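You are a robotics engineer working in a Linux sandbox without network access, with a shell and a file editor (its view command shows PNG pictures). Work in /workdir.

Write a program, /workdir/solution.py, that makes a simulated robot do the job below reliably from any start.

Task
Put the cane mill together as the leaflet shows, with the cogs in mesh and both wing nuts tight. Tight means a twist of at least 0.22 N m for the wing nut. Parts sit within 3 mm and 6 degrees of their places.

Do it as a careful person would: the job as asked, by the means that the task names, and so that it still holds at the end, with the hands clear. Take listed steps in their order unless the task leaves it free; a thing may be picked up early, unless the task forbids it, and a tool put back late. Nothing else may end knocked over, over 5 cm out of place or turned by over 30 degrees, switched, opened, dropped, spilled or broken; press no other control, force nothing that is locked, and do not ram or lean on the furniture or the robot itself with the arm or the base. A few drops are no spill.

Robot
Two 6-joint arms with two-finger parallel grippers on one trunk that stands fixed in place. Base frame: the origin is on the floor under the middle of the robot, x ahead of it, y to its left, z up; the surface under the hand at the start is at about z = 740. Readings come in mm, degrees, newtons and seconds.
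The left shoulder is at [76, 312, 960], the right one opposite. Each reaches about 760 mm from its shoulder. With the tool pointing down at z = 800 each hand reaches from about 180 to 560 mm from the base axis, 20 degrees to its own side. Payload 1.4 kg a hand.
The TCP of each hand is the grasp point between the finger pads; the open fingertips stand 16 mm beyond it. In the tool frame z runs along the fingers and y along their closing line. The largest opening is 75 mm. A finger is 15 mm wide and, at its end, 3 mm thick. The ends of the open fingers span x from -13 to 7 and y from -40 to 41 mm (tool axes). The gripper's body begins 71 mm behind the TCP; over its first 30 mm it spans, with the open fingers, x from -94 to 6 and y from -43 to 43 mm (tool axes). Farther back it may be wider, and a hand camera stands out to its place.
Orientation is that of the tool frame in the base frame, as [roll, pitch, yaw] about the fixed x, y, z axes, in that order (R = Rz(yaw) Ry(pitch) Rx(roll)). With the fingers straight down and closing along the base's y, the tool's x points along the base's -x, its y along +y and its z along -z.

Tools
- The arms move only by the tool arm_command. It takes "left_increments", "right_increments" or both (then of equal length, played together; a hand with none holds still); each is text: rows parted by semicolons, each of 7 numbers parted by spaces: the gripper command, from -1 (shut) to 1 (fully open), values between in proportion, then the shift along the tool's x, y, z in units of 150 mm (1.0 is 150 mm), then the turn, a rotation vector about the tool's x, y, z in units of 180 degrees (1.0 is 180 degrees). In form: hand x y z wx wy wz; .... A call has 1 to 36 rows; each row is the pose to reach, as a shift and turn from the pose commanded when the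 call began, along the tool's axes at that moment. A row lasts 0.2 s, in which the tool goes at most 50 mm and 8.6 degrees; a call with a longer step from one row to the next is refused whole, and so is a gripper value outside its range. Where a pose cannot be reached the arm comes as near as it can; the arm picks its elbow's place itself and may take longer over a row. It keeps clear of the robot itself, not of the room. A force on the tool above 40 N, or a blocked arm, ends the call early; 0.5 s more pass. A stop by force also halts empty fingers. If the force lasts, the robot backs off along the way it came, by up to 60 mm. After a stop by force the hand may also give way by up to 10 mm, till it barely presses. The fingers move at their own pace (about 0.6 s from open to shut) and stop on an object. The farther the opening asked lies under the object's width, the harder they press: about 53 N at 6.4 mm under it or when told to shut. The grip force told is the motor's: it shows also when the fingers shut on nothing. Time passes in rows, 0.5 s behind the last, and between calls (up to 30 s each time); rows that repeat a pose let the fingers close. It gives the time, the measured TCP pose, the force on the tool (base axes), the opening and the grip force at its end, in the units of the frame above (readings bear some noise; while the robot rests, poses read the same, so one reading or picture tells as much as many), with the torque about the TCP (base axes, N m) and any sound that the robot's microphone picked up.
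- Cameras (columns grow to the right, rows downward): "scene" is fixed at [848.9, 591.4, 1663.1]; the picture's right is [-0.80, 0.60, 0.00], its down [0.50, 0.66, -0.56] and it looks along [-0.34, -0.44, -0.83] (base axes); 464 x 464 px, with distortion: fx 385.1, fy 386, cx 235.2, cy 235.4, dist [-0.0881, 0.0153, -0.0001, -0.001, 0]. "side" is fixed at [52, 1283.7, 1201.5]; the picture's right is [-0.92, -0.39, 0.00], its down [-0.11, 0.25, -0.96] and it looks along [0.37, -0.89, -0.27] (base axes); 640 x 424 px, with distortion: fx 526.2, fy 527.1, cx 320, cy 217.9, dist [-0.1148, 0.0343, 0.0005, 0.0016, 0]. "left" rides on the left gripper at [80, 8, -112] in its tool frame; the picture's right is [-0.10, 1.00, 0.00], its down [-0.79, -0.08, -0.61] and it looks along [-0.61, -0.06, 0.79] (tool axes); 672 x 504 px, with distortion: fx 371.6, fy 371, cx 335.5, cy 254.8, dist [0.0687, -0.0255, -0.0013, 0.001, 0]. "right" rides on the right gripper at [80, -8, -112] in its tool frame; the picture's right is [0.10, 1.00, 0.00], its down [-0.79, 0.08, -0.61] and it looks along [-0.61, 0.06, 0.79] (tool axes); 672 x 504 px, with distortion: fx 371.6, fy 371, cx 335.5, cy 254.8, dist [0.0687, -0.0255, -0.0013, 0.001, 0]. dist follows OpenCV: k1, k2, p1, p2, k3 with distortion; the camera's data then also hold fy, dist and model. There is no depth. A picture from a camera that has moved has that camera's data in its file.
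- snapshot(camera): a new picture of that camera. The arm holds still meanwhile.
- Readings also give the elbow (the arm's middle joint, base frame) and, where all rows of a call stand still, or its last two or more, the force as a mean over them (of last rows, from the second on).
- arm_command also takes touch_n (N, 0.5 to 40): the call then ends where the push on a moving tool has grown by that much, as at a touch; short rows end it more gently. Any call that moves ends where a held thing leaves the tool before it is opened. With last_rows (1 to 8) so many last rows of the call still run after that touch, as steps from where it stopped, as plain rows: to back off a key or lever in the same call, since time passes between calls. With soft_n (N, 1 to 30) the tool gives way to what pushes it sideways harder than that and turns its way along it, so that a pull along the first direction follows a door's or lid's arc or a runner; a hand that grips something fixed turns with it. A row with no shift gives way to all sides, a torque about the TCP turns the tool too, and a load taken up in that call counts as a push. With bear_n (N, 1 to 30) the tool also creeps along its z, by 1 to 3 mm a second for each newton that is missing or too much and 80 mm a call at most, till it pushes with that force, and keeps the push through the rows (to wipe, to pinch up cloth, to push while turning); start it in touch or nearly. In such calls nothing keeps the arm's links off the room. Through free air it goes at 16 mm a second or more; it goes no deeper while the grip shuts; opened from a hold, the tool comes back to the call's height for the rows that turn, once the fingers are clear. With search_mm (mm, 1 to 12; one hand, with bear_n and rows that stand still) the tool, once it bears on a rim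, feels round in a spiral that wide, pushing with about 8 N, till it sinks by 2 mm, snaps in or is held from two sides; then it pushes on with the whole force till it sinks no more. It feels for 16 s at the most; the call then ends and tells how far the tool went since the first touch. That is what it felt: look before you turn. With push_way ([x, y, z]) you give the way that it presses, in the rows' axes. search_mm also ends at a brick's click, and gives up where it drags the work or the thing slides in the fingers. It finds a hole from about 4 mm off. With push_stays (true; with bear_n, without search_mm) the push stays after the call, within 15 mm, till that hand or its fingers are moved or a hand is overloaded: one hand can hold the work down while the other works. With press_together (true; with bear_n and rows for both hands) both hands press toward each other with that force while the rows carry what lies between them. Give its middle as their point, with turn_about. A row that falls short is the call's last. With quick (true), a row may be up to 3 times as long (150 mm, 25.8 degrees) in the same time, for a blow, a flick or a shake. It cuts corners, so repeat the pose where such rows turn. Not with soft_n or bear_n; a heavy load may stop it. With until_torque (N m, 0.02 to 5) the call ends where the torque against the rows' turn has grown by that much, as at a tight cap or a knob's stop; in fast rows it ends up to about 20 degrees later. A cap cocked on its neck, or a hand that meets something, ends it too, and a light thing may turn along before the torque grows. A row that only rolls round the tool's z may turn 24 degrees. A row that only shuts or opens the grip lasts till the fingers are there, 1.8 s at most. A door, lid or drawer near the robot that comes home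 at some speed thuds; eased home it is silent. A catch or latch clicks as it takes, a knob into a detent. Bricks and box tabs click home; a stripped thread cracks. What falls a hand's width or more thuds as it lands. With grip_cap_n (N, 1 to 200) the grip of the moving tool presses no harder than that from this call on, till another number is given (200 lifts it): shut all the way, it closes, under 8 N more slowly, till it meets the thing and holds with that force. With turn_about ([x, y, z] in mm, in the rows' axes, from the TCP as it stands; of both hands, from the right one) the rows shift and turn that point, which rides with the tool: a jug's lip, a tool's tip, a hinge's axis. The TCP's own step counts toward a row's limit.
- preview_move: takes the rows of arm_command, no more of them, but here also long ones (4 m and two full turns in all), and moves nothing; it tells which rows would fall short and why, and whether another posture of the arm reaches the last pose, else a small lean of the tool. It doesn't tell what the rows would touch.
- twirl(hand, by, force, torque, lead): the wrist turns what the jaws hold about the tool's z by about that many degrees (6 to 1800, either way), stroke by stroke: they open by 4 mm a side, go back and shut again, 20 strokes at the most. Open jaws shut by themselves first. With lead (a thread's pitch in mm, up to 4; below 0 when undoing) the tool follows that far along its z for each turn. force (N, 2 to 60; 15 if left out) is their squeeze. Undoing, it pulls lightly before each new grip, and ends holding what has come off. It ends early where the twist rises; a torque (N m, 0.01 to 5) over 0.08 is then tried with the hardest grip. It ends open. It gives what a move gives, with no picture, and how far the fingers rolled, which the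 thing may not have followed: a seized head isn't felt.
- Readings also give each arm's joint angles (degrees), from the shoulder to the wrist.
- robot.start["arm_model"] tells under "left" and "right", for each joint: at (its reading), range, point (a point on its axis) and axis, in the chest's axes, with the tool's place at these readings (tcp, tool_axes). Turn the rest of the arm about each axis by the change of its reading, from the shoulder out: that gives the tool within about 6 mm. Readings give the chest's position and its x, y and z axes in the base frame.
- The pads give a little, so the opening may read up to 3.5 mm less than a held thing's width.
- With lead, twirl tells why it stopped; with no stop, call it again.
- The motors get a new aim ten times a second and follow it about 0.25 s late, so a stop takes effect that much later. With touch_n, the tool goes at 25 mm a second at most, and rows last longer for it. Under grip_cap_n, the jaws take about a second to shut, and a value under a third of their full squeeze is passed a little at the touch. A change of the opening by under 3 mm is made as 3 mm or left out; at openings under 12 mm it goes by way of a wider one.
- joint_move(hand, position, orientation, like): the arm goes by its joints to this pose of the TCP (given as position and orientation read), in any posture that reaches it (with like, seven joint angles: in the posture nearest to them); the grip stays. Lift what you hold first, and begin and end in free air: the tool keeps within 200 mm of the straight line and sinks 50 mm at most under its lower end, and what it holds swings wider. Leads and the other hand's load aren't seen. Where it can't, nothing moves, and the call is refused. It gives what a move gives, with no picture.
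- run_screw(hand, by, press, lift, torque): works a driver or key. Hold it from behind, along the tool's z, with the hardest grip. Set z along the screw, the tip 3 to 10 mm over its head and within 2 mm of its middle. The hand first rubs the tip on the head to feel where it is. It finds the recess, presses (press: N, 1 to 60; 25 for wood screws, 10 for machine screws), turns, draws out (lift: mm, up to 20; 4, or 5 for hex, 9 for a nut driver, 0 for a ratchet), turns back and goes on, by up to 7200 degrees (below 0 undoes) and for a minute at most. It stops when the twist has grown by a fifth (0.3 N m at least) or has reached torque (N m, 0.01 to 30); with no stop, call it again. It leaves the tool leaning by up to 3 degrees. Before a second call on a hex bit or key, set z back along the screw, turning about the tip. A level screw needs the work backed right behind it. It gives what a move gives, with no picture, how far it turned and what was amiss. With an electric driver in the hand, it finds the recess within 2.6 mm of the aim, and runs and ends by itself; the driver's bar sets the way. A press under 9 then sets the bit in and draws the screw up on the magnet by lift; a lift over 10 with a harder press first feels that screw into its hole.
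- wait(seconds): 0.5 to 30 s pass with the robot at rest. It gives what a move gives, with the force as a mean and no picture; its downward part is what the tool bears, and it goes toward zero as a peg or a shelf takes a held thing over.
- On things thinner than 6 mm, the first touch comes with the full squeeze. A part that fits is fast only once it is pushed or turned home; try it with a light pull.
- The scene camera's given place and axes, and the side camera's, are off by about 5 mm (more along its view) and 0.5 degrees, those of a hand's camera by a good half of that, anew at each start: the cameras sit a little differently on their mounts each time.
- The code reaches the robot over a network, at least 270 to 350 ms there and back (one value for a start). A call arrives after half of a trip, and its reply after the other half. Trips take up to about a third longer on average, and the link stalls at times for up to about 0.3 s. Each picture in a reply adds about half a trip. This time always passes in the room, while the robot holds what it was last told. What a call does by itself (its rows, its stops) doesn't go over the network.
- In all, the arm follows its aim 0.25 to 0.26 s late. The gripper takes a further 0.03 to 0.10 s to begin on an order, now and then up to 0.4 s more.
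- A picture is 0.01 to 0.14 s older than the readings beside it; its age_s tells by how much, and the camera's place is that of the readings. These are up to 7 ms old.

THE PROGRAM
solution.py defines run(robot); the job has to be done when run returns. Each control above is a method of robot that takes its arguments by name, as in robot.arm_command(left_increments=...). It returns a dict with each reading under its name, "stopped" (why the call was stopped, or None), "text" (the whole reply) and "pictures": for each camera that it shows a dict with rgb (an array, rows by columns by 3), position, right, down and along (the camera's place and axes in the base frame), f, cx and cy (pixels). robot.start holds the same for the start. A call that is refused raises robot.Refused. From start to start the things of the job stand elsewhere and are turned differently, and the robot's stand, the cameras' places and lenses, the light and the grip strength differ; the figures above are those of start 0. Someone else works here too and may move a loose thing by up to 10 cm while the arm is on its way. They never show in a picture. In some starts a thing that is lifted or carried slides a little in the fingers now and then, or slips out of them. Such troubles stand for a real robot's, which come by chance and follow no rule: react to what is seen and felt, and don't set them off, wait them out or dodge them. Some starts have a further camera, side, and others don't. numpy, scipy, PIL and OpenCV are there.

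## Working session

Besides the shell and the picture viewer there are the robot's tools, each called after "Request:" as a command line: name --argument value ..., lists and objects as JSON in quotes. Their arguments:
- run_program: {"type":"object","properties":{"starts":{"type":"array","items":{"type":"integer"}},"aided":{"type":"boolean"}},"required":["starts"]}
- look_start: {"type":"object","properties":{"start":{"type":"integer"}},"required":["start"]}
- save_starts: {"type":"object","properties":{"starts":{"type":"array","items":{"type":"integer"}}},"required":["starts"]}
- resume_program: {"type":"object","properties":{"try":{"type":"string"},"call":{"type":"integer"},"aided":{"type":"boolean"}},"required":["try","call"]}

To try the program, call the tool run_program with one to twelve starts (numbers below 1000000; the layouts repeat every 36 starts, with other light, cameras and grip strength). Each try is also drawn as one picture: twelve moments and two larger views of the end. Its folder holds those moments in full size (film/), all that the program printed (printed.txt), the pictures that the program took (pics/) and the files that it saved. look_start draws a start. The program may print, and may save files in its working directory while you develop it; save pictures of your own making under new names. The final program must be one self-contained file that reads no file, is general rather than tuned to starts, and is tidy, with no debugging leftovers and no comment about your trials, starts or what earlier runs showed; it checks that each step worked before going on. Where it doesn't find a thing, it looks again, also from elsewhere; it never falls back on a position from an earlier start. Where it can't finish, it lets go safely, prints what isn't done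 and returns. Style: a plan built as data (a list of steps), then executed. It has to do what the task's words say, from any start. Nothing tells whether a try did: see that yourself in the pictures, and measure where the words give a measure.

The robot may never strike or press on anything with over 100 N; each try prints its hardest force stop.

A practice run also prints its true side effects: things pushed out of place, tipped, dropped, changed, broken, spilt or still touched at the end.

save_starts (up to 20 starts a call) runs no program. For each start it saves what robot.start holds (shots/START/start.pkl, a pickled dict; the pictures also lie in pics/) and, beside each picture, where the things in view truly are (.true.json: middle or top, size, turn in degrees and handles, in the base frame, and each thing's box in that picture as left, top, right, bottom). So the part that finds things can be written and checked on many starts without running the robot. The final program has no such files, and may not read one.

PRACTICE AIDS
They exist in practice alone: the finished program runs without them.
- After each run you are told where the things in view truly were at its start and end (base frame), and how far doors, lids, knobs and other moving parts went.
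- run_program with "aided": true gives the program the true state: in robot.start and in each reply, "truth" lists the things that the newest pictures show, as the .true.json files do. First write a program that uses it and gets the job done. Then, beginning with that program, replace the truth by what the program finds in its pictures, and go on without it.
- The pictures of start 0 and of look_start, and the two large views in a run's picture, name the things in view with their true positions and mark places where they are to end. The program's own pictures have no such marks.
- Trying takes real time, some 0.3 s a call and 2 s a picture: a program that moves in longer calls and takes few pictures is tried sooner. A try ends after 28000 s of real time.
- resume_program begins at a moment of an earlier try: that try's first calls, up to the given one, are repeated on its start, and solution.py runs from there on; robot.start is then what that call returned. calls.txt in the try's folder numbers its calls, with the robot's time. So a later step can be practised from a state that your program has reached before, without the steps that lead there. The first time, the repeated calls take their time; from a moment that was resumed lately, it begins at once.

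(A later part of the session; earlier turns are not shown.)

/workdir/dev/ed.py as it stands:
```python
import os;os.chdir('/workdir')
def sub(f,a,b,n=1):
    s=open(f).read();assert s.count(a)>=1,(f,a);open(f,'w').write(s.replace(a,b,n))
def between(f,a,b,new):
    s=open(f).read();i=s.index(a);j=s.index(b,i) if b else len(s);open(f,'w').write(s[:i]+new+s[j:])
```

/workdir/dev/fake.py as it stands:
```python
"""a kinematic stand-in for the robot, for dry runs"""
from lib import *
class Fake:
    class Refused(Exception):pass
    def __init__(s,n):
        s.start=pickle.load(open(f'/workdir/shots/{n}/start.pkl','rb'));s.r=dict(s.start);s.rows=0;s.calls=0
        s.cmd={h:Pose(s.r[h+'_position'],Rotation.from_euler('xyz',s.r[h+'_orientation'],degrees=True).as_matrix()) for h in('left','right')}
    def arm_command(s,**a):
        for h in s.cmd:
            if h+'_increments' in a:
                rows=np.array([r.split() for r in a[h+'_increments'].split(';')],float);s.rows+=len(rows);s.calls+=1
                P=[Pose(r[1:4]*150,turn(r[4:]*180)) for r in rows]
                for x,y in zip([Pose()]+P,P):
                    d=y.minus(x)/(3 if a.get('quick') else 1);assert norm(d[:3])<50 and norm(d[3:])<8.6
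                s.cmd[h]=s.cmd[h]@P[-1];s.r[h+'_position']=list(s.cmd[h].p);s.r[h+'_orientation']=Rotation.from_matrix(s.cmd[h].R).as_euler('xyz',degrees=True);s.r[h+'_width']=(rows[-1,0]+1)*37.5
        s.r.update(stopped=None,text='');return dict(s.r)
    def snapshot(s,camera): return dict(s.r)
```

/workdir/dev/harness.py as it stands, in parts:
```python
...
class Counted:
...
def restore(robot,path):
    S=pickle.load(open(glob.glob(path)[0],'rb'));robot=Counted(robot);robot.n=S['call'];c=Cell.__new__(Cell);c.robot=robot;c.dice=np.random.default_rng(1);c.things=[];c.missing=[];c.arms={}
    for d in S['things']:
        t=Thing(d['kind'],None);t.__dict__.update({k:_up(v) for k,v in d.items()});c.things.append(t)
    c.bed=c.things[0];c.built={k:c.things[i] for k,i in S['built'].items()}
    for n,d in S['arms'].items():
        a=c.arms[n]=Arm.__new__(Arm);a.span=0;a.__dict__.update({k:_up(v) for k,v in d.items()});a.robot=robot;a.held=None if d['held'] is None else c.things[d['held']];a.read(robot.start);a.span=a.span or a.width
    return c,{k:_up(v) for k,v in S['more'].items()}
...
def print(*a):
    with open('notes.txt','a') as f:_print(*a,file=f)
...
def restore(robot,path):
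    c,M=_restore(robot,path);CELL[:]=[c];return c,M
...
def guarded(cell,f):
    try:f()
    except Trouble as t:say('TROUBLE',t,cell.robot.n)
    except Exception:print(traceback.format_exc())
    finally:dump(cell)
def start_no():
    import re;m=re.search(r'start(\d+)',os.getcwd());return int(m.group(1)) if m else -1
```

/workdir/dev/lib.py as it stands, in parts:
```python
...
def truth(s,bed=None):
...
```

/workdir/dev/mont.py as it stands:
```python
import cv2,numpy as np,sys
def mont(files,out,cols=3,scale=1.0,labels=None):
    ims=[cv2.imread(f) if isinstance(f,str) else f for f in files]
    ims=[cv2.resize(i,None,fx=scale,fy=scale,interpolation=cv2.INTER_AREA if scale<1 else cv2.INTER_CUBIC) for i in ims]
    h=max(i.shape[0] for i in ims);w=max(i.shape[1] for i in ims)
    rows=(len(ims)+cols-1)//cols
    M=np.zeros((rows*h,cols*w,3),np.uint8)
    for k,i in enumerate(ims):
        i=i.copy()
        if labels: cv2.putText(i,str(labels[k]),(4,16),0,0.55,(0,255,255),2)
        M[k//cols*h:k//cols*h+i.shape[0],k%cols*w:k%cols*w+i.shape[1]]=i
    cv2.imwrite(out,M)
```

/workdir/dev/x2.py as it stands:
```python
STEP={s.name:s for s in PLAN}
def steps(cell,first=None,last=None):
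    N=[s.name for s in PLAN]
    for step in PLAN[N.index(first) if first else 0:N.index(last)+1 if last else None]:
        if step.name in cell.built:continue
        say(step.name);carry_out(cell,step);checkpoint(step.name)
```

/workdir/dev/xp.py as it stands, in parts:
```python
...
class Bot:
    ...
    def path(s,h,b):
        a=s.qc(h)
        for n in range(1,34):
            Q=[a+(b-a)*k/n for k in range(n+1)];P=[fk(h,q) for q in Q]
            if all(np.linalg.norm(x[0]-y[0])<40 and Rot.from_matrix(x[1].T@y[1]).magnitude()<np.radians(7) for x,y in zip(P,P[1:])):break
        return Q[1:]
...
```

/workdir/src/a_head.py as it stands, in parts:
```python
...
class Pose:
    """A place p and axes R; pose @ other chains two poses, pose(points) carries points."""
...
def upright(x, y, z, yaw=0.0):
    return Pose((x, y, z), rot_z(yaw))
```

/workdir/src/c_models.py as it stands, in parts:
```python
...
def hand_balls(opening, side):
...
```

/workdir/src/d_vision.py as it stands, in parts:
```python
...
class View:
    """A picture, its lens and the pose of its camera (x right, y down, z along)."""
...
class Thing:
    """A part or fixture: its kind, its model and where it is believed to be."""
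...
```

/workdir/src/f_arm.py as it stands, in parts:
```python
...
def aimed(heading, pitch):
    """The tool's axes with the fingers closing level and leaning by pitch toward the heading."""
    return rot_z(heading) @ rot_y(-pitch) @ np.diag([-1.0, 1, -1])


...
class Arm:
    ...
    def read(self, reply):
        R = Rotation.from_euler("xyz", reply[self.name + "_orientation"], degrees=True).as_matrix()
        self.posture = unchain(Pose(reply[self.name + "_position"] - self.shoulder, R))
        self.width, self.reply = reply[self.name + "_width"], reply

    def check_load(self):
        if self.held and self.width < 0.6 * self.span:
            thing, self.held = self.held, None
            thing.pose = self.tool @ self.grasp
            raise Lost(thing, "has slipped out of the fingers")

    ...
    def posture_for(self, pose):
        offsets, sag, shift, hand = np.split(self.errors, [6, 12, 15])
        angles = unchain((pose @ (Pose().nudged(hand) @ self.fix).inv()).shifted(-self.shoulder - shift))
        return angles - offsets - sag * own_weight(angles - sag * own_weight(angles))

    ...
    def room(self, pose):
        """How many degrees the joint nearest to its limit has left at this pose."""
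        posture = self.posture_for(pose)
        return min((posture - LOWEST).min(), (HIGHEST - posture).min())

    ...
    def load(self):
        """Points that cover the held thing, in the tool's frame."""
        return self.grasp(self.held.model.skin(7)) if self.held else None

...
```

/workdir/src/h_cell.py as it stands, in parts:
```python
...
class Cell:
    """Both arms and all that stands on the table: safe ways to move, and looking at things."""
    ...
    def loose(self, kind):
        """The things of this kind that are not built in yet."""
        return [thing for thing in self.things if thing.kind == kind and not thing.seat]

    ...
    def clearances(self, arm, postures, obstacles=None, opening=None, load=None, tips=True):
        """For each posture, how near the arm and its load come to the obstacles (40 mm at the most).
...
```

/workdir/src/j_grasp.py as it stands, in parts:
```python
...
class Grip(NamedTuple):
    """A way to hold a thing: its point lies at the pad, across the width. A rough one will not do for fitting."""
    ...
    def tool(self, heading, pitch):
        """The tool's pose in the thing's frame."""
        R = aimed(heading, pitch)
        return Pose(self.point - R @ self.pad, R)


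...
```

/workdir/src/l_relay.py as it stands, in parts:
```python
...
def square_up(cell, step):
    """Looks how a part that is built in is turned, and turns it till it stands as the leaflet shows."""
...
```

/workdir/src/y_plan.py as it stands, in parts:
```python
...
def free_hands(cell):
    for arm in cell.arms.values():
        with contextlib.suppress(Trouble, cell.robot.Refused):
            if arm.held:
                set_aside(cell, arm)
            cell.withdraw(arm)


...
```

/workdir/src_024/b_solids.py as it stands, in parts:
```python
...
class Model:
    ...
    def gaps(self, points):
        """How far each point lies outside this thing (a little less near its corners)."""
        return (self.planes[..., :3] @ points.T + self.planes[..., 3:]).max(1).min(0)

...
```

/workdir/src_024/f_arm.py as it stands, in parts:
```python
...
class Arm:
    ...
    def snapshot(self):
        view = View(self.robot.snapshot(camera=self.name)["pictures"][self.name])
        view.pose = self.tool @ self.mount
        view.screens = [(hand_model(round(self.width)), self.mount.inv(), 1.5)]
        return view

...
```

```bash
cd /workdir/dev; cat > /tmp/q.py <<'EOF'
import sys;sys.path.insert(0,'/workdir/dev')
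from fake import *
c=Cell(Fake(4));c.bed=Thing('bed',upright(520,40,774,-90));c.things=[c.bed]
for st in PLAN[:12]:
    if st.work is fit_part:c.things.append(Thing(st.kind,c.bed.pose@st.place))
np.set_printoptions(precision=0)
for n,h in (('left',0),('right',180)):
  a=c.arms[n]
  for x in (0,):
    for p in range(10,55,5):
        g=Grip((x,0,11),44,TIP).tool(h,p)
        P=[c.bed.pose@upright(0,0,82+r)@g for r in (0,32,60,74)]
        print(n,x,p,[round(a.room(q)) for q in P],a.posture_for(P[2]),'gap',c.clearances(a,[a.posture_for(P[0])],c.things,52).round(1),'self',(MODELS['beam'].gaps(g(hand_balls(52,a.side)[:,:3]))-hand_balls(52,a.side)[:,3])[-12:].min().round(1))
EOF
python3 /tmp/q.py; python3 - <<'EOF'
import pickle
S=pickle.load(open('/workdir/shots/0/start.pkl','rb'))
for j in S['arm_model']['left']['joints'] if 'joints' in S['arm_model']['left'] else S['arm_model']['left'].items():print(j)
for s in range(0,36,5):
    S=pickle.load(open(f'/workdir/shots/{s}/start.pkl','rb'));print(S['chest position'])
EOF
grep -h "^survey" ../runs/024*/notes.txt
```

```text
left 0 10 [-19, -19, -19, -19] [-31.  65.  13.  95.   9.  59.] gap [2.] self 82.3
left 0 15 [-19, -19, -19, -19] [-29.  65.  13.  93.  13.  60.] gap [5.] self 72.7
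left 0 20 [-5, -19, -19, -19] [-28.  65.  13.  91.  18.  61.] gap [7.] self 62.3
left 0 25 [8, -7, -19, -19] [-26.  64.  13.  89.  22.  62.] gap [7.] self 51.2
left 0 30 [16, 7, -10, -19] [-25.  60.  22.  82.  27.  62.] gap [6.] self 39.5
left 0 35 [22, 15, 5, -2] [-23.  53.  37.  73.  32.  63.] gap [6.] self 27.3
left 0 40 [28, 22, 14, 9] [-21.  49.  46.  66.  37.  63.] gap [6.] self 14.7
left 0 45 [33, 27, 21, 17] [-20.  46.  53.  60.  42.  63.] gap [6.] self 1.7
left 0 50 [36, 33, 27, 24] [-19.  44.  59.  54.  47.  63.] gap [6.] self 0.9
right 0 10 [-19, -19, -19, -19] [ 37.  67.  13.  92.  -8. -52.] gap [-3.] self 82.3
right 0 15 [-19, -19, -19, -19] [ 36.  67.  13.  89. -12. -53.] gap [-5.] self 72.7
right 0 20 [-19, -19, -19, -19] [ 35.  66.  13.  87. -16. -53.] gap [-6.] self 62.3
right 0 25 [-19, -19, -19, -19] [ 34.  66.  13.  84. -21. -54.] gap [0.] self 51.2
right 0 30 [-19, -19, -19, -19] [ 32.  66.  13.  82. -25. -54.] gap [4.] self 39.5
right 0 35 [-4, -19, -19, -19] [ 31.  66.  13.  79. -30. -54.] gap [6.] self 27.3
right 0 40 [10, -1, -19, -19] [ 30.  66.  13.  76. -34. -53.] gap [6.] self 14.7
right 0 45 [19, 12, 3, -5] [ 28.  56.  35.  62. -39. -53.] gap [6.] self 1.7
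right 0 50 [27, 21, 15, 10] [ 27.  51.  47.  52. -43. -52.] gap [6.] self 0.9
('at', [-38.71, 5.41, 0.0, 89.55, 84.87, 90.08, -38.16])
('range', [[-148.0, 173.0], [-88.0, 118.0], [0.0, 0.0], [2.0, 175.0], [-88.0, 88.0], [2.0, 178.0], [-118.0, 118.0]])
('point', [[60.0, 300.0, -40.9], [75.6, 312.5, 0.0], [75.6, 312.5, 0.0], [95.1, 328.1, 262.8], [289.6, 484.0, 301.4], [320.5, 508.8, 227.5], [289.8, 484.2, 192.1]])
('axis', [[0.0, 0.0, -1.0], [-0.6254, 0.7803, 0.0], [0.0, 0.0, 0.0], [-0.6254, 0.7803, 0.0], [-0.6254, 0.7803, 0.0], [0.7803, 0.6254, 0.0029], [-0.0014, -0.0029, 1.0]])
('slides', [False, False, False, False, False, False, False])
('tcp', [246.0, 484.2, 61.1])
('tool_axes', [[-1.0, -0.0096, -0.0014], [-0.0096, 1.0, 0.0029], [0.0014, 0.0029, -1.0]])
[0.1, 0.0, 960.1]
[0.1, -0.1, 960.0]
[-0.1, 0.1, 960.0]
[0.1, 0.1, 960.2]
[-0.0, 0.1, 960.0]
[0.2, 0.1, 959.9]
[0.1, -0.0, 959.8]
[0.0, 0.2, 960.0]
survey 34 [530.3  28.  774. ] 21 []
survey 36 [508.3  46.1 774. ] 21 []
survey 34 [527.7  40.  774. ] 21 []
survey 36 [519.   44.7 774. ] 21 []
survey 34 [518.8  56.2 774. ] 21 []
survey 34 [517.9  34.1 774. ] 21 []
survey 34 [515.4  41.9 774. ] 21 []
survey 36 [519.4  34.4 774. ] 21 []
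```

```bash
cd /workdir/dev; cat > t6.py <<'EOF'
from fake import *
os.chdir('/tmp')
exec(open('/workdir/dev/harness.py').read());exec(open('/workdir/dev/x2.py').read());print=_print
c=Cell(Counted(Fake(4)));c.bed=Thing('bed',upright(520,40,774,-90));c.things=[c.bed]+truth(4)+[Thing('wing nut',upright(330,-300-60*k,740,50*k)) for k in (0,1)];L,R=c.arms.values()
for a in (L,R):c.go(a,Pose((370,400*a.side,970),aimed(0,5)))
import lib;lib.pin_down=lambda *a:1;lib.fit=lambda *a:0;lib.find_slide=lambda *a:0;lib.note=note;lib.checkpoint=checkpoint;lib.edge_support=lambda *a:(.7,99);lib.confirmation=lambda *a:.7;lib.search=lambda *a:0
_g=Arm.grip
def grip(s,o,**k):_g(s,W[0] if o==0 else o)
Arm.grip=grip;W=[0];_t=seize
def seize(c,h):W[0]=h.grip.width;_t(c,h)
lib.seize=seize
_f=Arm.follow
def follow(s,*a,**k):
    r=_f(s,*a,**k)
    return 'x'*20+'torque' if 'until_torque' in k and not k['quick'] else r
Arm.follow=follow
I=list(map(int,sys.argv[1:]))
for i,st in enumerate(PLAN[:max(I)+1]):
    if i in I:steps(c,st.name,st.name)
    elif st.work is fit_part:t=c.loose(st.kind)[0];t.seat=t.pose=c.bed.pose@st.place;c.built[st.name]=t
if 'crank' in c.built:
    c.built['crank'].pose=c.built['crank'].pose@upright(0,0,0,12);square_up(c,STEP['crank square'])
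free_hands(c)
EOF
timeout 570 python3 t6.py 9 12 13 14 18 20 22 23 2>&1 | cut -c1-200 | awk '!/stroke/ || ++n<4' | tail -90
```

```text
    814 0 stuck [ 2.6  3.2 13.1] [ 2.3 -0.6 -0.4] F [ 0.3 -0.5  1. ]
    819 0 looked [ 6.2  1.8 53.1] [ 1.5 -1.6 -0.8] F [ 0.3 -0.5  1. ]
    822 0 aimed 8.3 0.0 [  4.9   4.1 114.4] [ 7.4 -3.1 -0.4] F [ 0.3 -0.5  1. ]
    824 0 sunk [10.4  5.3 44.1] [ 0.6 -1.9 -0.8] F [ 0.3 -0.5  1. ]
    825 0 pressed [-0.3 -4.6 18.3] [-3.   1.6 -0.2] F [ 0.3 -0.5  1. ]
    826 0 home [ 1.8  3.5 14.1] [ 1.8 -1.4 -0. ] F [ 0.3 -0.5  1. ]
    828 0 stuck [ 1.8  3.5 14.1] [ 1.8 -1.4 -0. ] F [ 0.3 -0.5  1. ]
beam: the beam does not go into its place
    834 0 down [3.8 2.4 0.7] [ 0.9 -1.   0. ] F [ 0.3 -0.5  1. ]
    837 0 rests 1 [0. 0. 0. 0. 0. 0.]
    837 0 plan True left 14.2 [-0.  -6.4 -7.7] 0.0 0.0 11.0
    839 0 far 1
    841 0 near 0.7
    848 0 took 44.0 [ 0.3 -0.5  1. ] [ 4.3  0.  -2.1]
    853 0 staged [ 6.3  5.7 98.5] [ 2.6 -2.9 -0.7] F [ 0.3 -0.5  1. ]
    857 0 looked [ 4.8  7.4 54.2] [ 2.5 -2.  -0.4] F [ 0.3 -0.5  1. ]
    860 0 aimed 8.3 0.0 [  4.5   2.7 114.8] [ 6.7 -3.9 -0.4] F [ 0.3 -0.5  1. ]
    862 0 sunk [ 9.9  3.8 43.9] [-0.3 -2.7 -0.8] F [ 0.3 -0.5  1. ]
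    863 0 pressed [-0.6 -6.1 18.2] [-3.8  0.8 -0.1] F [ 0.3 -0.5  1. ]
    864 0 home [ 2.7  2.9 12.9] [ 2.1 -0.6 -0.2] F [ 0.3 -0.5  1. ]
    866 0 stuck [ 2.7  2.9 12.9] [ 2.1 -0.6 -0.2] F [ 0.3 -0.5  1. ]
    871 0 looked [ 6.2  1.1 52.9] [ 1.  -1.6 -0.2] F [ 0.3 -0.5  1. ]
    874 0 aimed 8.3 0.0 [  5.    3.5 113.6] [ 7.2 -3.  -0.4] F [ 0.3 -0.5  1. ]
    876 0 sunk [10.4  4.6 43.9] [ 0.4 -1.9 -0.8] F [ 0.3 -0.5  1. ]
    877 0 pressed [-0.2 -5.3 18.2] [-3.1  1.6 -0.2] F [ 0.3 -0.5  1. ]
    878 0 home [ 1.8  3.4 13.9] [ 1.8 -1.4 -0.1] F [ 0.3 -0.5  1. ]
    880 0 stuck [ 1.8  3.4 13.9] [ 1.8 -1.4 -0.1] F [ 0.3 -0.5  1. ]
    885 0 looked [ 3.1  2.9 52.9] [ 1.  -1.6  0.2] F [ 0.3 -0.5  1. ]
    888 0 aimed 8.3 0.0 [  3.2   2.4 113.9] [ 6.6 -3.5 -0.4] F [ 0.3 -0.5  1. ]
    890 0 sunk [ 8.7  3.6 43.9] [-0.2 -2.4 -0.8] F [ 0.3 -0.5  1. ]
    891 0 pressed [-1.9 -6.3 18.2] [-3.8  1.1 -0.2] F [ 0.3 -0.5  1. ]
    892 0 home [ 2.7  2.5 12.9] [ 1.8 -0.6  0.2] F [ 0.3 -0.5  1. ]
    894 0 stuck [ 2.7  2.5 12.9] [ 1.8 -0.6  0.2] F [ 0.3 -0.5  1. ]
    899 0 looked [ 6.2  1.2 52.9] [ 1.  -1.6 -0.2] F [ 0.3 -0.5  1. ]
    902 0 aimed 8.3 0.0 [  5.9   2.2 113.9] [ 6.8 -3.4 -0.5] F [ 0.3 -0.5  1. ]
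    904 0 sunk [11.3  3.3 43.9] [ 0.  -2.2 -0.8] F [ 0.3 -0.5  1. ]
    905 0 pressed [ 0.7 -6.5 18.2] [-3.5  1.3 -0.2] F [ 0.3 -0.5  1. ]
    906 0 home [-0.3  4.8 12.9] [ 2.2 -0.7 -0. ] F [ 0.3 -0.5  1. ]
    908 0 stuck [-0.3  4.8 12.9] [ 2.2 -0.7 -0. ] F [ 0.3 -0.5  1. ]
    913 0 looked [ 3.   3.6 52.9] [ 1.5 -1.6 -0.4] F [ 0.3 -0.5  1. ]
    916 0 aimed 8.2 0.0 [  4.    4.  114.6] [ 7.  -3.8 -0.4] F [ 0.3 -0.5  1. ]
    918 0 sunk [ 9.4  5.2 43.9] [ 0.1 -2.6 -0.8] F [ 0.3 -0.5  1. ]
    919 0 pressed [-1.1 -4.8 18.1] [-3.5  0.9 -0.1] F [ 0.3 -0.5  1. ]
    920 0 home [ 2.6  2.6 12.9] [ 1.8 -0.6  0.2] F [ 0.3 -0.5  1. ]
    922 0 stuck [ 2.6  2.6 12.9] [ 1.8 -0.6  0.2] F [ 0.3 -0.5  1. ]
    927 0 looked [ 6.2  1.2 52.9] [ 1.  -1.6 -0.2] F [ 0.3 -0.5  1. ]
    930 0 aimed 8.3 0.0 [  4.2   1.7 112.9] [ 6.8 -2.8 -0.4] F [ 0.3 -0.5  1. ]
    931 0 sunk [ 9.6  2.8 43.8] [ 0.  -1.7 -0.8] F [ 0.3 -0.5  1. ]
    932 0 pressed [-1.  -7.1 18.3] [-3.5  1.8 -0.2] F [ 0.3 -0.5  1. ]
    933 0 home [ 1.8  3.4 13.9] [ 1.8 -1.4 -0.1] F [ 0.3 -0.5  1. ]
    935 0 stuck [ 1.8  3.4 13.9] [ 1.8 -1.4 -0.1] F [ 0.3 -0.5  1. ]
    940 0 looked [ 3.   3.5 52.9] [ 1.5 -1.6 -0.4] F [ 0.3 -0.5  1. ]
    943 0 aimed 8.3 0.0 [  5.7   3.2 115.5] [ 6.7 -4.3 -0.4] F [ 0.3 -0.5  1. ]
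    945 0 sunk [11.1  4.3 43.9] [-0.3 -3.2 -0.8] F [ 0.3 -0.5  1. ]
    946 0 pressed [ 0.6 -5.6 18.1] [-3.8  0.3 -0.1] F [ 0.3 -0.5  1. ]
    947 0 home [ 2.6  3.2 12.9] [ 2.3 -0.6 -0.4] F [ 0.3 -0.5  1. ]
    949 0 stuck [ 2.6  3.2 12.9] [ 2.3 -0.6 -0.4] F [ 0.3 -0.5  1. ]
    954 0 looked [ 6.2  1.8 52.9] [ 1.5 -1.6 -0.8] F [ 0.3 -0.5  1. ]
    957 0 aimed 8.2 0.0 [  3.4   3.4 112.7] [ 7.2 -2.5 -0.4] F [ 0.3 -0.5  1. ]
    958 0 sunk [ 8.8  4.5 43.9] [ 0.5 -1.5 -0.8] F [ 0.3 -0.5  1. ]
    959 0 pressed [-1.8 -5.4 18.2] [-3.   2.1 -0.2] F [ 0.3 -0.5  1. ]
    960 0 home [ 1.8  3.1 13.9] [ 1.5 -1.4  0.3] F [ 0.3 -0.5  1. ]
    962 0 stuck [ 1.8  3.1 13.9] [ 1.5 -1.4  0.3] F [ 0.3 -0.5  1. ]
    967 0 looked [ 3.1  2.9 52.9] [ 1.  -1.6  0.2] F [ 0.3 -0.5  1. ]
    970 0 aimed 8.2 0.0 [  5.2   1.5 114.9] [ 6.3 -4.2 -0.4] F [ 0.3 -0.5  1. ]
    972 0 sunk [10.6  2.6 43.9] [-0.7 -3.  -0.7] F [ 0.3 -0.5  1. ]
    973 0 pressed [ 0.1 -7.3 18.2] [-4.2  0.5 -0.1] F [ 0.3 -0.5  1. ]
    974 0 home [ 2.7  3.1 12.9] [ 2.2 -0.6 -0.4] F [ 0.3 -0.5  1. ]
    976 0 stuck [ 2.7  3.1 12.9] [ 2.2 -0.6 -0.4] F [ 0.3 -0.5  1. ]
    981 0 looked [ 6.2  1.7 52.9] [ 1.5 -1.6 -0.8] F [ 0.3 -0.5  1. ]
    984 0 aimed 8.2 0.0 [  4.9   4.2 113.7] [ 7.4 -3.  -0.4] F [ 0.3 -0.5  1. ]
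    986 0 sunk [10.4  5.3 43.9] [ 0.6 -1.9 -0.8] F [ 0.3 -0.5  1. ]
    987 0 pressed [-0.2 -4.6 18.1] [-2.9  1.6 -0.2] F [ 0.3 -0.5  1. ]
    988 0 home [ 1.8  3.4 13.9] [ 1.8 -1.4 -0. ] F [ 0.3 -0.5  1. ]
    990 0 stuck [ 1.8  3.4 13.9] [ 1.8 -1.4 -0. ] F [ 0.3 -0.5  1. ]
beam: the beam does not go into its place
Traceback (most recent call last):
  File "/workdir/dev/t6.py", line 19, in <module>
    if i in I:steps(c,st.name,st.name)
              ~~~~~^^^^^^^^^^^^^^^^^^^
  File "<string>", line 6, in steps
  File "/workdir/src/y_plan.py", line 38, in carry_out
    cell.built[step.name] = step.work(cell, step)
                            ~~~~~~~~~^^^^^^^^^^^^
  File "/workdir/src/l_relay.py", line 84, in fit_part
    put(cell, hold.arm, step, hold.goal)
    ~~~^^^^^^^^^^^^^^^^^^^^^^^^^^^^^^^^^
  File "/workdir/src/k_put.py", line 128, in put
    raise Trouble(f"the {thing.kind} does not go into its place")
lib.Trouble: the beam does not go into its place
```

```bash
cd /workdir/dev; sed -i 's/^c=Cell(Counted/FRICTION*=1e-6;STIFFNESS*=50\nc=Cell(Counted/' t6.py; sed -i 's/^for a in (L,R):c.go/for a in (L,R):a.bias*=0;c.go/' t6.py; timeout 570 python3 t6.py 9 12 13 14 18 20 22 23 2>&1 | cut -c1-200 | awk '!/stroke/ || ++n<4' | tail -90
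```

```text
left post square
    4 0 square 0.7 0.0
beam
    4 0 plan False right 11.4 [ 0.   1.7 -9.8] 0.0 0.0 11.0
    6 0 far 1
    8 0 near 0.7
    14 0 took 44.0 [-0.2  0.8  0.1] [-0.2  0.   0.3]
    18 0 down [-0.1  0.1 -1.8] [ 0.  0. -0.] F [-0.2  0.8  0.1]
    21 0 rests 1 [0. 0. 0. 0. 0. 0.]
    21 0 plan True left 14.2 [-0.  -6.4 -7.7] 0.0 0.0 11.0
    25 0 far 1
    27 0 near 0.7
    33 0 took 44.0 [ 0.3 -0.5  1. ] [ 0.  -0.   0.4]
    37 0 staged [ 0.2  0.1 78.5] [ 0.1 -0.1 -0. ] F [ 0.3 -0.5  1. ]
    41 0 looked [ 0.2  0.1 42.2] [ 0.  -0.1 -0. ] F [ 0.3 -0.5  1. ]
    42 0 aimed 0.3 0.0 [ 0.8  1.4 43. ] [ 0.4 -0.2 -0. ] F [ 0.3 -0.5  1. ]
    43 0 sunk [ 0.3 -0.1 29.5] [-1.   0.3 -0. ] F [ 0.3 -0.5  1. ]
    44 0 pressed [ 0.1 -0.3 29. ] [-1.1  0.4 -0. ] F [ 0.3 -0.5  1. ]
    48 0 looked [ 0.3  0.1 42.5] [ 0.1 -0.1 -0. ] F [ 0.3 -0.5  1. ]
    49 0 aimed 0.3 0.0 [ 1.2  2.1 43.4] [ 0.5 -0.3 -0. ] F [ 0.3 -0.5  1. ]
    50 0 sunk [ 0.7  0.5 29.5] [-0.9  0.2 -0. ] F [ 0.3 -0.5  1. ]
    51 0 pressed [ 0.5  0.3 29. ] [-1.   0.3 -0. ] F [ 0.3 -0.5  1. ]
    55 0 looked [ 0.2  0.2 42.5] [ 0.1 -0.1 -0. ] F [ 0.3 -0.5  1. ]
    56 0 aimed 0.2 0.0 [-0.6  1.  42.5] [ 0.4  0.2 -0. ] F [ 0.3 -0.5  1. ]
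    57 0 sunk [-1.  -0.4 29.5] [-1.   0.7 -0. ] F [ 0.3 -0.5  1. ]
    58 0 pressed [-1.3 -0.7 29. ] [-1.1  0.8 -0. ] F [ 0.3 -0.5  1. ]
    62 0 looked [ 0.2  0.2 42.5] [ 0.1 -0.1 -0. ] F [ 0.3 -0.5  1. ]
    63 0 aimed 0.3 0.0 [ 2.   0.9 43.8] [ 0.2 -0.6  0. ] F [ 0.3 -0.5  1. ]
    64 0 sunk [ 1.5 -0.7 29.5] [-1.3 -0.1 -0. ] F [ 0.3 -0.5  1. ]
    65 0 pressed [ 1.3 -0.9 29. ] [-1.4 -0.   0. ] F [ 0.3 -0.5  1. ]
Traceback (most recent call last):
  File "/workdir/dev/t6.py", line 20, in <module>
    if i in I:steps(c,st.name,st.name)
              ~~~~~^^^^^^^^^^^^^^^^^^^
  File "<string>", line 6, in steps
  File "/workdir/src/y_plan.py", line 38, in carry_out
    cell.built[step.name] = step.work(cell, step)
                            ~~~~~~~~~^^^^^^^^^^^^
  File "/workdir/src/l_relay.py", line 84, in fit_part
    put(cell, hold.arm, step, hold.goal)
    ~~~^^^^^^^^^^^^^^^^^^^^^^^^^^^^^^^^^
  File "/workdir/src/k_put.py", line 124, in put
    if feel_in(cell, arm, step, seat, count):
       ~~~~~~~^^^^^^^^^^^^^^^^^^^^^^^^^^^^^^
  File "/workdir/src/k_put.py", line 66, in feel_in
    arm.send([arm.sent] * 2, bear_n=4, search_mm=5, push_way=list(-arm.tool.R[2]))
    ~~~~~~~~^^^^^^^^^^^^^^^^^^^^^^^^^^^^^^^^^^^^^^^^^^^^^^^^^^^^^^^^^^^^^^^^^^^^^^
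  File "<string>", line 6, in send
  File "/workdir/src/f_arm.py", line 162, in send
    self.get_in_step("is now the measured one" in reply["text"])
    ~~~~~~~~~~~~~~~~^^^^^^^^^^^^^^^^^^^^^^^^^^^^^^^^^^^^^^^^^^^^
  File "/workdir/src/f_arm.py", line 176, in get_in_step
    self.read(self.robot.joint_move(
              ^^^^^^^^^^^^^^^^^^^^^
  File "<string>", line 24, in __getattr__
AttributeError: 'Fake' object has no attribute 'joint_move'
```

```bash
cd /workdir/dev; sed -i 's/^I=list/Arm.press=lambda s,p:p.twist or s.sink(TIP,s.tool(TIP)[2]-4)\nI=list/' t6.py; timeout 570 python3 t6.py 12 13 14 18 20 22 23 2>&1 | cut -c1-200 | awk '!/stroke/ || ++n<4' | grep -v " far \| near \| aimed \| sunk \| pressed " | tail -70
```

```text
beam
    2 0 plan False right 11.4 [ 0.   1.7 -9.8] 0.0 0.0 11.0
    12 0 took 44.0 [-0.2  0.8  0.1] [-0.2  0.   0.3]
    16 0 down [-0.1  0.1 -1.8] [ 0.  0. -0.] F [-0.2  0.8  0.1]
    19 0 rests 1 [0. 0. 0. 0. 0. 0.]
    19 0 plan True left 14.2 [-0.  -6.4 -7.7] 0.0 0.0 11.0
    31 0 took 44.0 [ 0.3 -0.5  1. ] [ 0.  -0.   0.4]
    35 0 staged [ 0.2  0.1 78.5] [ 0.1 -0.1 -0. ] F [ 0.3 -0.5  1. ]
    39 0 looked [ 0.2  0.2 42.2] [ 0.  -0.1 -0. ] F [ 0.3 -0.5  1. ]
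    43 0 home [ 0.1  0.1 -1.8] [ 0. -0. -0.] F [ 0.3 -0.5  1. ]
    47 0 left [0. 0. 0. 0. 0. 0.] 0.7 0.6 0.6 0.6 0.6 0.6
right wing nut
    47 0 plan True right 9.3 [ 1.4  4.  -9.1] 0.0 0.0 10.0
    57 0 took 16.4 [-0.2  0.8  0.1] [ 0.1 -0.   0.4]
    63 0 staged [ 0.   0.  28.5] [-0.  0. -0.] F [-0.2  0.8  0.1]
    66 0 looked [ 0.   0.  16.5] [-0.  0. -0.] F [-0.2  0.8  0.1]
    70 0 twisted [-0.8 -0.6 -0.8] [-0.7  1.5 -0. ] F [-0.2  0.8  0.1]
    74 0 left [0. 0. 0. 0. 0. 0.] 0.7 0.6 0.6 0.6 0.6 0.6
right wing nut tight
    74 0 pitch 25 -38.6
    81 0 stroke 0 0.7 0.0 [0.  0.  7.5] 68.6 91.4 -38.6 16.4 16.4 [0. 3. 0.] [ 0. -0. 16.] [ 0. -0. 16.] None
    86 0 stroke 1 0.7 0.0 [0. 0. 7.] 50.0 91.4 -38.6 16.4 16.4 [0. 3. 0.] [ 0.  -0.  15.5] [ 0.  -0.  15.5] None
    91 0 stroke 2 0.7 0.0 [0.  0.  6.4] 50.0 91.4 -38.6 16.4 16.4 [0. 3. 0.] [ 0.  -0.  14.9] [ 0.  -0.  14.9] None
    143 0 twist 0.5 -38.6 16.4 [0. 0. 0.] [0. 3. 0.]
    143 0 twist 0.8 -38.6 16.4 [0. 0. 0.] [0. 3. 0.]
    143 0 twist 1.0 -38.6 16.4 [0. 0. 0.] [0. 3. 0.]
    145 0 after 0.7 [0.  0.  0.6]
middle upper bush
    146 0 plan True left 5.9 [ 4.3 -2.5 -8.7] 0.0 0.0 17.0
    156 0 took 28.0 [ 0.3 -0.5  1. ] [ 0.  -0.1  0.4]
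    162 0 staged [ 0.1 -0.  71.5] [-0. -0. -0.] F [ 0.3 -0.5  1. ]
    165 0 looked [ 0.1 -0.  59.5] [-0. -0. -0.] F [ 0.3 -0.5  1. ] [0. 0. 0. 0. 0. 0.] [0. 0. 0. 0. 0. 0.]
    169 0 home [-0.1 -0.3  0.6] [-0.1  0.  -0. ] F [ 0.3 -0.5  1. ]
    173 0 left [0. 0. 0. 0. 0. 0.] 0.7 0.6 0.6 0.6 0.6 0.6
crank
    173 0 plan False right 7.7 [  0.   0. -10.] 0.0 0.0 22.5
    183 0 took 26.0 [-0.2  0.8  0.1] [ 0.  -0.   0.3]
    187 0 down [ 0.  -0.1 -2.1] [-0. -0.  0.] F [-0.2  0.8  0.1]
    190 0 rests 1 [0. 0. 0. 0. 0. 0.]
    190 0 plan True left 9.4 [ 6.4 -0.  -7.7] 0.0 0.0 22.5
    202 0 took 26.0 [ 0.3 -0.5  1. ] [-0.  -0.2  0.4]
    206 0 staged [ 0.  0. 38.] [ 0. -0.  0.] F [ 0.3 -0.5  1. ]
    209 0 looked [ 0.   0.1 26.1] [ 0. -0.  0.] F [ 0.3 -0.5  1. ] [0. 0. 0. 0. 0. 0.]
    213 0 home [-0.1 -0.2 -2.3] [-0.1  0.   0. ] F [ 0.3 -0.5  1. ]
    217 0 left [0. 0. 0. 0. 0. 0.] 0.7 0.6 0.6 0.6 0.6 0.6
grip
    217 0 plan True right 4.9 [ 4.3  2.5 -8.7] 0.0 0.0 26.0
    228 0 took 25.0 [-0.2  0.8  0.1] [ 0.  -0.   0.4]
    233 0 staged [ 0.  0. 53.] [-0. -0. -0.] F [-0.2  0.8  0.1]
    236 0 looked [ 0.  0. 41.] [-0. -0.  0.] F [-0.2  0.8  0.1] [0. 0. 0. 0. 0. 0.]
    239 0 home [ 0.1 -0.2 -2.3] [-0.1 -0.  -0. ] F [-0.2  0.8  0.1]
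    243 0 left [0. 0. 0. 0. 0. 0.] 0.7 0.6 0.6 0.6 0.6 0.6
crank still square
    246 0 square 0.7 0.0
    248 0 square 0.7 -12.0
    261 0 square 0.7 0.0
```

```bash
cd /workdir; cat > solution.py <<'EOF'
exec(open('/workdir/dev/lib.py').read());exec(open('/workdir/dev/harness.py').read());exec(open('/workdir/dev/x2.py').read())
def run(robot):
    cell,M=restore(robot,f'/workdir/runs/024_start{start_no()}/cp_guide.pkl')
    guarded(cell,lambda:steps(cell,'left post square'))
EOF
```

```text
(no output)
```

Request:
resume_program --try "024_start59" --call 313

```text
start 59: the program ran to its end; ended at 732 s after 4 calls; force stops 0; side effects: none; picture: runs/025_start59/film.png
truly, at the start (base frame, mm): brass bush middle [408.0, 387.0, 749.0], turned -86.0 degrees; brass bush middle [490.0, 366.0, 749.0], turned -80.0 degrees; brass bush middle [692.0, 309.0, 749.0], turned -60.0 degrees; brass bush middle [398.0, 336.0, 749.0], turned -110.0 degrees; brass bush middle [424.0, 452.0, 749.0], turned -64.0 degrees; brass bush middle [689.0, 440.0, 749.0], turned -72.0 degrees; long drive roller middle [485.0, 240.0, 819.0], turned -72.0 degrees; side roller middle [401.0, 213.0, 803.0], turned -72.0 degrees; side roller middle [569.0, 268.0, 803.0], turned -72.0 degrees; mill post middle [497.0, 463.0, 781.0], turned -81.0 degrees; mill post middle [576.0, 485.0, 781.0], turned -65.0 degrees; green top beam middle [437.0, -145.0, 749.0], turned -7.0 degrees; cane guide middle [638.0, -237.0, 771.0], turned -74.0 degrees; juice strainer middle [573.0, -279.0, 752.0], turned -98.0 degrees; red crank middle [450.0, -248.0, 761.0], turned 3.0 degrees; crank grip middle [571.0, -412.0, 763.0], turned -119.0 degrees
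truly, at the end (base frame, mm): brass bush middle [520.0, 92.0, 773.0], turned -118.0 degrees; brass bush middle [519.0, -12.0, 773.0], turned -111.0 degrees; brass bush middle [692.0, 309.0, 749.0], turned -60.0 degrees; brass bush middle [398.0, 336.0, 749.0], turned -110.0 degrees; brass bush middle [519.0, 40.0, 773.0], turned -115.0 degrees; brass bush middle [689.0, 440.0, 749.0], turned -72.0 degrees; long drive roller middle [519.0, 41.0, 840.0], turned -92.0 degrees; side roller middle [519.0, 93.0, 824.0], turned -73.0 degrees; side roller middle [520.0, -11.0, 824.0], turned -101.0 degrees; mill post middle [520.0, -72.0, 815.0], turned -90.0 degrees; mill post middle [519.0, 152.0, 815.0], turned -90.0 degrees; green top beam middle [437.0, -145.0, 749.0], turned -7.0 degrees; cane guide middle [476.0, 14.0, 805.0], turned -90.0 degrees; juice strainer middle [465.0, 85.0, 776.0], turned -61.0 degrees; red crank middle [450.0, -248.0, 761.0], turned 3.0 degrees; crank grip middle [571.0, -412.0, 763.0], turned -119.0 degrees
```

```bash
cd /workdir; cat runs/025_start59/notes.txt | cut -c1-200
```

```text
left post square
Traceback (most recent call last):
  File "<string>", line 78, in guarded
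  File "solution.py", line 4, in <lambda>
    guarded(cell,lambda:steps(cell,'left post square'))
                        ~~~~~^^^^^^^^^^^^^^^^^^^^^^^^^
  File "<string>", line 6, in steps
  File "/workdir/src/y_plan.py", line 38, in carry_out
    cell.built[step.name] = step.work(cell, step)
                            ~~~~~~~~~^^^^^^^^^^^^
  File "/workdir/src/l_relay.py", line 112, in square_up
    view = cell.face(cell.arms[step.hands[0]], thing.pose(thing.model.middle), 230, 20)
  File "/workdir/src/h_cell.py", line 164, in face
    return self.look(arm)[0] if self.bed else self.picture(arm)
           ~~~~~~~~~^^^^^
  File "/workdir/src/h_cell.py", line 198, in look
    views = [self.picture(one) for one in arms]
             ~~~~~~~~~~~~^^^^^
  File "/workdir/src/h_cell.py", line 152, in picture
    view = arm.snapshot()
  File "<string>", line 15, in snapshot
  File "/workdir/src/f_arm.py", line 283, in snapshot
    self.read(self.robot.snapshot(camera=self.name))
    ~~~~~~~~~^^^^^^^^^^^^^^^^^^^^^^^^^^^^^^^^^^^^^^^
  File "/workdir/src/f_arm.py", line 104, in read
    R = Rotation.from_euler("xyz", reply[self.name + "_orientation"], degrees=True).as_matrix()
                                   ~~~~~^^^^^^^^^^^^^^^^^^^^^^^^^^^^
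KeyError: 'left_orientation'

real 1729 cpu 2 MB 112
```

```bash
cd /workdir; cat > /tmp/e2.py <<'EOF'
import sys;sys.path.insert(0,'/workdir/dev')
from ed import *
sub('src/f_arm.py','''        self.read(self.robot.snapshot(camera=self.name))
        self.check_load()
        view = View(self.reply["pictures"][self.name])
''','''        view = View(self.robot.snapshot(camera=self.name)["pictures"][self.name])
''')
sub('dev/fake.py',"return dict(s.r)\n","return dict(s.r)\n")
EOF
python3 /tmp/e2.py; cd dev;  timeout 570 python3 t6.py 9 2>&1 | cut -c1-200|tail -3
```

```text
left post square
    4 0 square 0.7 0.0
```

Request:
resume_program --try "024_start59" --call 313

```text
start 59: the program ran to its end; ended at 1224 s after 212 calls; force stops 0; side effects: yd mill nut1 is still touched; picture: runs/026_start59/film.png
truly, at the start (base frame, mm): brass bush middle [408.0, 387.0, 749.0], turned -86.0 degrees; brass bush middle [490.0, 366.0, 749.0], turned -80.0 degrees; brass bush middle [692.0, 309.0, 749.0], turned -60.0 degrees; brass bush middle [398.0, 336.0, 749.0], turned -110.0 degrees; brass bush middle [424.0, 452.0, 749.0], turned -64.0 degrees; brass bush middle [689.0, 440.0, 749.0], turned -72.0 degrees; long drive roller middle [485.0, 240.0, 819.0], turned -72.0 degrees; side roller middle [401.0, 213.0, 803.0], turned -72.0 degrees; side roller middle [569.0, 268.0, 803.0], turned -72.0 degrees; mill post middle [497.0, 463.0, 781.0], turned -81.0 degrees; mill post middle [576.0, 485.0, 781.0], turned -65.0 degrees; green top beam middle [437.0, -145.0, 749.0], turned -7.0 degrees; cane guide middle [638.0, -237.0, 771.0], turned -74.0 degrees; juice strainer middle [573.0, -279.0, 752.0], turned -98.0 degrees; red crank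 middle [450.0, -248.0, 761.0], turned 3.0 degrees; crank grip middle [571.0, -412.0, 763.0], turned -119.0 degrees
truly, at the end (base frame, mm): brass bush middle [520.0, 92.0, 773.0], turned -118.0 degrees; brass bush middle [519.0, -12.0, 773.0], turned -111.0 degrees; brass bush middle [692.0, 309.0, 749.0], turned -60.0 degrees; brass bush middle [398.0, 336.0, 749.0], turned -110.0 degrees; brass bush middle [689.0, 440.0, 749.0], turned -72.0 degrees; long drive roller middle [519.0, 41.0, 840.0], turned -92.0 degrees; side roller middle [519.0, 93.0, 824.0], turned -73.0 degrees; side roller middle [520.0, -11.0, 824.0], turned -101.0 degrees; mill post middle [520.0, -72.0, 815.0], turned -90.0 degrees; mill post middle [519.0, 152.0, 815.0], turned -90.0 degrees; green top beam middle [520.0, 39.0, 865.0], turned 90.0 degrees; cane guide middle [476.0, 14.0, 805.0], turned -90.0 degrees; juice strainer middle [465.0, 85.0, 776.0], turned -61.0 degrees; red crank middle [450.0, -248.0, 761.0], turned 3.0 degrees; crank grip middle [571.0, -412.0, 763.0], turned -119.0 degrees; wing nut middle [518.0, 154.0, 918.0], turned 26.0 degrees
```

```bash
cd /workdir; cat runs/026_start59/notes.txt | cut -c1-220
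```

```text
left post square
    317 732 square 0.7 2.2
right post square
    320 740 square 0.5 -1.1
beam
    320 740 plan True right 18.4 [ 0.1  7.7 -6.4] 15.0 0.0 11.0
    322 751 far 0.6
    324 754 near 0.5
    331 768 took 44.0 [ 0.4  0.1 -6.6] [ 0.1 -0.   0.3]
    336 784 staged [ 1.4  1.8 79.8] [ 0.9 -0.4 -0.1] F [-5.9 -1.3 -6. ]
    340 790 looked [-0.6  0.9 41.1] [ 0.6 -0.2 -0. ] F [ 1.1  0.2 -3. ]
    340 790 aimed 0.2 0.0 [-0.6  0.9 41.1] [ 0.6 -0.2 -0. ] F [ 1.1  0.2 -3. ]
    341 794 sunk [ 0.5  0.2 31.6] [-0.4 -0.6 -0. ] F [-2.8 -0.7 -4.3]
    342 796 pressed [ 2.1 -0.4 17.1] [-1.4 -1.7 -0.3] F [ 2.1 -0.2 -1. ]
    343 798 home [2.1 0.8 7.1] [-0.3  0.1 -0.2] F [3.3 0.9 1. ]
    345 798 stuck [-1.2 -0.5  9.4] [ 0.5  1.3 -0.1] F [3.3 0.9 1. ]
    347 802 home [ 0.6  0.1 -0. ] [-0.2 -0.1 -0.1] F [0.1 0.  8.9]
    351 806 left [-0.4 -1.1  0.6 -0.2 -0.4  0.4] 0.4 0.1 0.0 0.0 0.3 0.0
right wing nut
    351 806 plan True right 10.6 [ 1.5  4.  -9.1] 0.0 0.0 10.0
    355 820 far 0.5
    357 822 near 0.5
    363 835 took 15.7 [-0.9  0.7 -1.7] [ 0.2  0.  -1.9]
    367 845 staged [ 3.   0.3 28. ] [ 0.2 -0.   0. ] F [-4.3 -1.8 -1.8]
    370 849 looked [ 0.4 -0.3 17.3] [0.2 0.  0.3] F [-0.9 -0.7  1.8]
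    372 856 aimed 0.5 0.0 [-0.7  2.  18. ] [0.6 0.5 0.3] F [1.4 0.3 0.1]
    373 859 sunk [0.5 0.9 7.6] [-0.5  0.1  0.3] F [-2.7 -1.3  1. ]
    374 861 pressed [0.4 0.6 6.3] [-0.7 -0.1  0.2] F [-2.2 -0.5  8.1]
    378 864 looked [ 0.2 -0.6 12.3] [-0.2  0.1  0. ] F [4.7 1.4 0.4]
    380 871 aimed 0.6 0.0 [-0.2  1.3 10.5] [0.2 0.3 0.1] F [3.2 0.9 0. ]
    381 873 sunk [0.7 0.5 5.4] [-0.4  0.1  0. ] F [-2.  -0.3  1.1]
    382 875 pressed [ 1.5 -0.7 -2. ] [-1.1 -0.5  0.1] F [-0.6 -0.5  5.1]
    383 879 twisted [ 0.3 -2.6 -1.7] [-0.5  0.2 -0. ] F [-2.8 -1.9  3.9]
    387 883 left [ 0.2 -0.7  0.3 -0.2 -0.5 -1.1] 0.6 0.2 0.1 0.2 0.5 0.3
right wing nut tight
    387 883 pitch 23 -39.1
      stopped stopped in row 3 (right hand): the held thing left the tool; the commanded pose is now the []
    393 901 stroke 0 0.7 0.3 [-0.2 -0.3  8. ] 70.0 91.0 69.8 41.4 15.3 [5. 4. 5.] [ 2.   1.2 15.1] [-2.6 -0.7 14.8] ght hand): the held thing left the tool; the comma
    398 913 stroke 1 0.5 -68.7 [-0.1 -0.2  7.8] 0.1 91.2 -38.1 16.0 16.1 [-2.  4.  3.] [-1.1 -1.1 18. ] [-0.7  1.1 17.5] None
    403 926 stroke 2 0.7 0.6 [-0.2 -0.1  7.3] 51.5 91.4 -38.2 15.1 15.1 [-8.  8.  8.] [-1.1  0.3 17.4] [ 0.4  0.3 17.3] None
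    408 937 stroke 3 0.7 23.3 [-0.2 -0.   6.7] 74.2 91.2 -38.1 42.6 42.4 [-10.  15.   6.] [-1.2 -1.1 16.9] [-0.1  0.9 15.9] None
    414 951 stroke 4 0.6 -18.4 [ 0.1 -0.3  6.4] -0.4 33.7 -37.9 16.2 16.2 [-6.  6.  6.] [-0.8 -0.9 14.2] [-0.5  1.5 13.1] None
    419 964 stroke 5 0.7 1.7 [-0.2 -0.1  6.1] 52.6 91.7 -38.1 15.1 15.1 [-7. 10.  7.] [-1.7 -1.3 16.4] [-0.2  0.5 17.1] None
    424 976 stroke 6 0.7 23.1 [-0.1 -0.1  5.5] 73.9 91.4 -38.0 42.6 42.4 [-9. 15.  2.] [-2.  -0.7 15.3] [-0.3  0.4 15.8] None
    430 990 stroke 7 0.5 -18.8 [ 0.1 -0.4  5.1] -0.5 33.4 -38.3 16.1 16.1 [4. 1. 8.] [-0.3 -0.5 13.9] [-0.1  1.1 13.1] None
    435 1002 stroke 8 0.6 2.6 [-0.1 -0.1  4.8] 53.2 91.6 -38.0 15.1 15.1 [-6. 10.  4.] [-1.  -0.7 13.3] [-0.1  0.  15.1] None
    440 1014 stroke 9 0.6 23.3 [-0.1 -0.2  4.3] 74.3 91.2 -38.1 42.6 42.6 [-7. 17.  5.] [-1.2 -0.3 13.9] [ 0.4  0.9 14.1] None
    446 1028 stroke 10 0.6 -18.1 [ 0.2 -0.4  3.9] -0.7 33.9 -38.2 16.1 16.1 [-4.  6.  3.] [-0.  -0.1 12.9] [-0.6  0.5 10.4] None
    451 1041 stroke 11 0.7 1.9 [-0.1 -0.2  3.6] 52.5 91.7 -38.3 15.1 15.1 [-6. 10.  9.] [-2.4 -0.1 13.2] [ 0.4 -0.5 13. ] None
    456 1053 stroke 12 0.6 23.6 [ 0.  -0.1  3. ] 74.4 91.2 -38.2 42.6 42.6 [-6. 13.  9.] [-2.1 -0.5 12.3] [-0.2  0.1 12.8] None
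    462 1066 stroke 13 0.5 -18.2 [ 0.4 -0.4  2.8] -0.6 33.8 -38.5 16.1 16.1 [1. 8. 6.] [-1.  -0.9 11. ] [-0.1  0.5 10.2] None
    467 1079 stroke 14 0.5 2.2 [ 0.1 -0.3  2.4] 52.3 91.8 -38.1 15.1 15.1 [-4.  7.  7.] [-0.7 -1.3 11.5] [-1.1  0.8 11.7] None
    472 1092 stroke 15 0.6 22.1 [ 0.3 -0.3  1.8] 73.2 91.1 -38.6 42.3 42.1 [ 14. -14.   7.] [-1.4 -0.3 11.8] [-0.4  0.4 10.6] None
    478 1105 stroke 16 0.5 -20.0 [ 0.5 -0.4  1.5] -0.6 31.5 -38.0 16.0 16.0 [3. 7. 8.] [-1.3 -1.3 10.5] [-0.6  0.2  9.7] None
    484 1123 stroke 17 0.4 0.3 [ 0.5 -0.3  1.3] 84.4 58.2 -38.0 43.3 43.4 [-1.  5. 19.] [-1.4 -1.2 11. ] [-1.7  0.7 11.5] None
      stopped stopped in row 15 (right hand): the torque grew by the amount asked; the commanded pose is []
    489 1137 stroke 18 0.5 -1.7 [ 0.6 -0.5  1.1] -1.8 52.2 17.7 16.0 15.3 [8. 7. 9.] [-2.4  0.4  9.9] [ 0.1  0.7 10.7] ight hand): the torque grew by the amount asked; t
    491 1140 twist 0.5 18.0 14.8 [-0.1  0.8  1.9] [-10.   5.  13.]
    492 1142 twist 0.8 17.7 14.8 [-0.1  1.2  2.5] [ 0. 12. 27.]
    493 1144 twist 1.0 17.2 14.8 [-0.1  1.2  2.6] [-12.   4.  31.]
    495 1146 after 0.5 [-0.  -0.3  1. ]
left wing nut
    496 1149 plan False right 6.6 [  0.4   0.7 -10. ] 0.0 -3.0 15.0
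    498 1155 far 0.6
    500 1158 near 0.3
    506 1171 took 42.8 [ 0.2 -0.9 -1.4] [ 0.  -1.8 -0.5]
    510 1186 down [ 1.4 -0.4  0.2] [-0.1 -0.1  0. ] F [-2.5 -1.6  3. ]
    513 1190 rests 0.7 [-0.3 -0.3  1.4  0.  -0.  -1.2]
    513 1190 plan True left 7.4 [ 3.1  1.4 -9.4] 0.0 0.0 10.0
    516 1202 far 0.6
    518 1204 near 0.5
    524 1218 took 15.7 [ 0.9  0.  -1.1] [-0.9 -0.  -0.2]
Traceback (most recent call last):
  File "<string>", line 78, in guarded
  File "solution.py", line 4, in <lambda>
    guarded(cell,lambda:steps(cell,'left post square'))
                        ~~~~~^^^^^^^^^^^^^^^^^^^^^^^^^
  File "<string>", line 6, in steps
  File "/workdir/src/y_plan.py", line 38, in carry_out
    cell.built[step.name] = step.work(cell, step)
                            ~~~~~~~~~^^^^^^^^^^^^
  File "/workdir/src/l_relay.py", line 84, in fit_part
    put(cell, hold.arm, step, hold.goal)
    ~~~^^^^^^^^^^^^^^^^^^^^^^^^^^^^^^^^^
  File "/workdir/src/k_put.py", line 119, in put
    bring(cell, arm, step, seat)
    ~~~~~^^^^^^^^^^^^^^^^^^^^^^^
  File "/workdir/src/k_put.py", line 85, in bring
    cell.watch(arm, ends, [Thing(step.kind, goal.shifted(UP * (step.entry + 10))), *receivers(cell, step)])
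    ~~~~~~~~~~^^^^^^^^^^^^^^^^^^^^^^^^^^^^^^^^^^^^^^^^^^^^^^^^^^^^^^^^^^^^^^^^^^^^^^^^^^^^^^^^^^^^^^^^^^^^^
  File "/workdir/src/h_cell.py", line 171, in watch
    scene, view = self.besides(arm.held) + limbs[:3], View(self.robot.start["pictures"][eye.name])
                                                           ~~~~~~~~~~~~~~~~~~~~~~~~~~~~^^^^^^^^^^
KeyError: 'right'

real 931 cpu 30 MB 250
```

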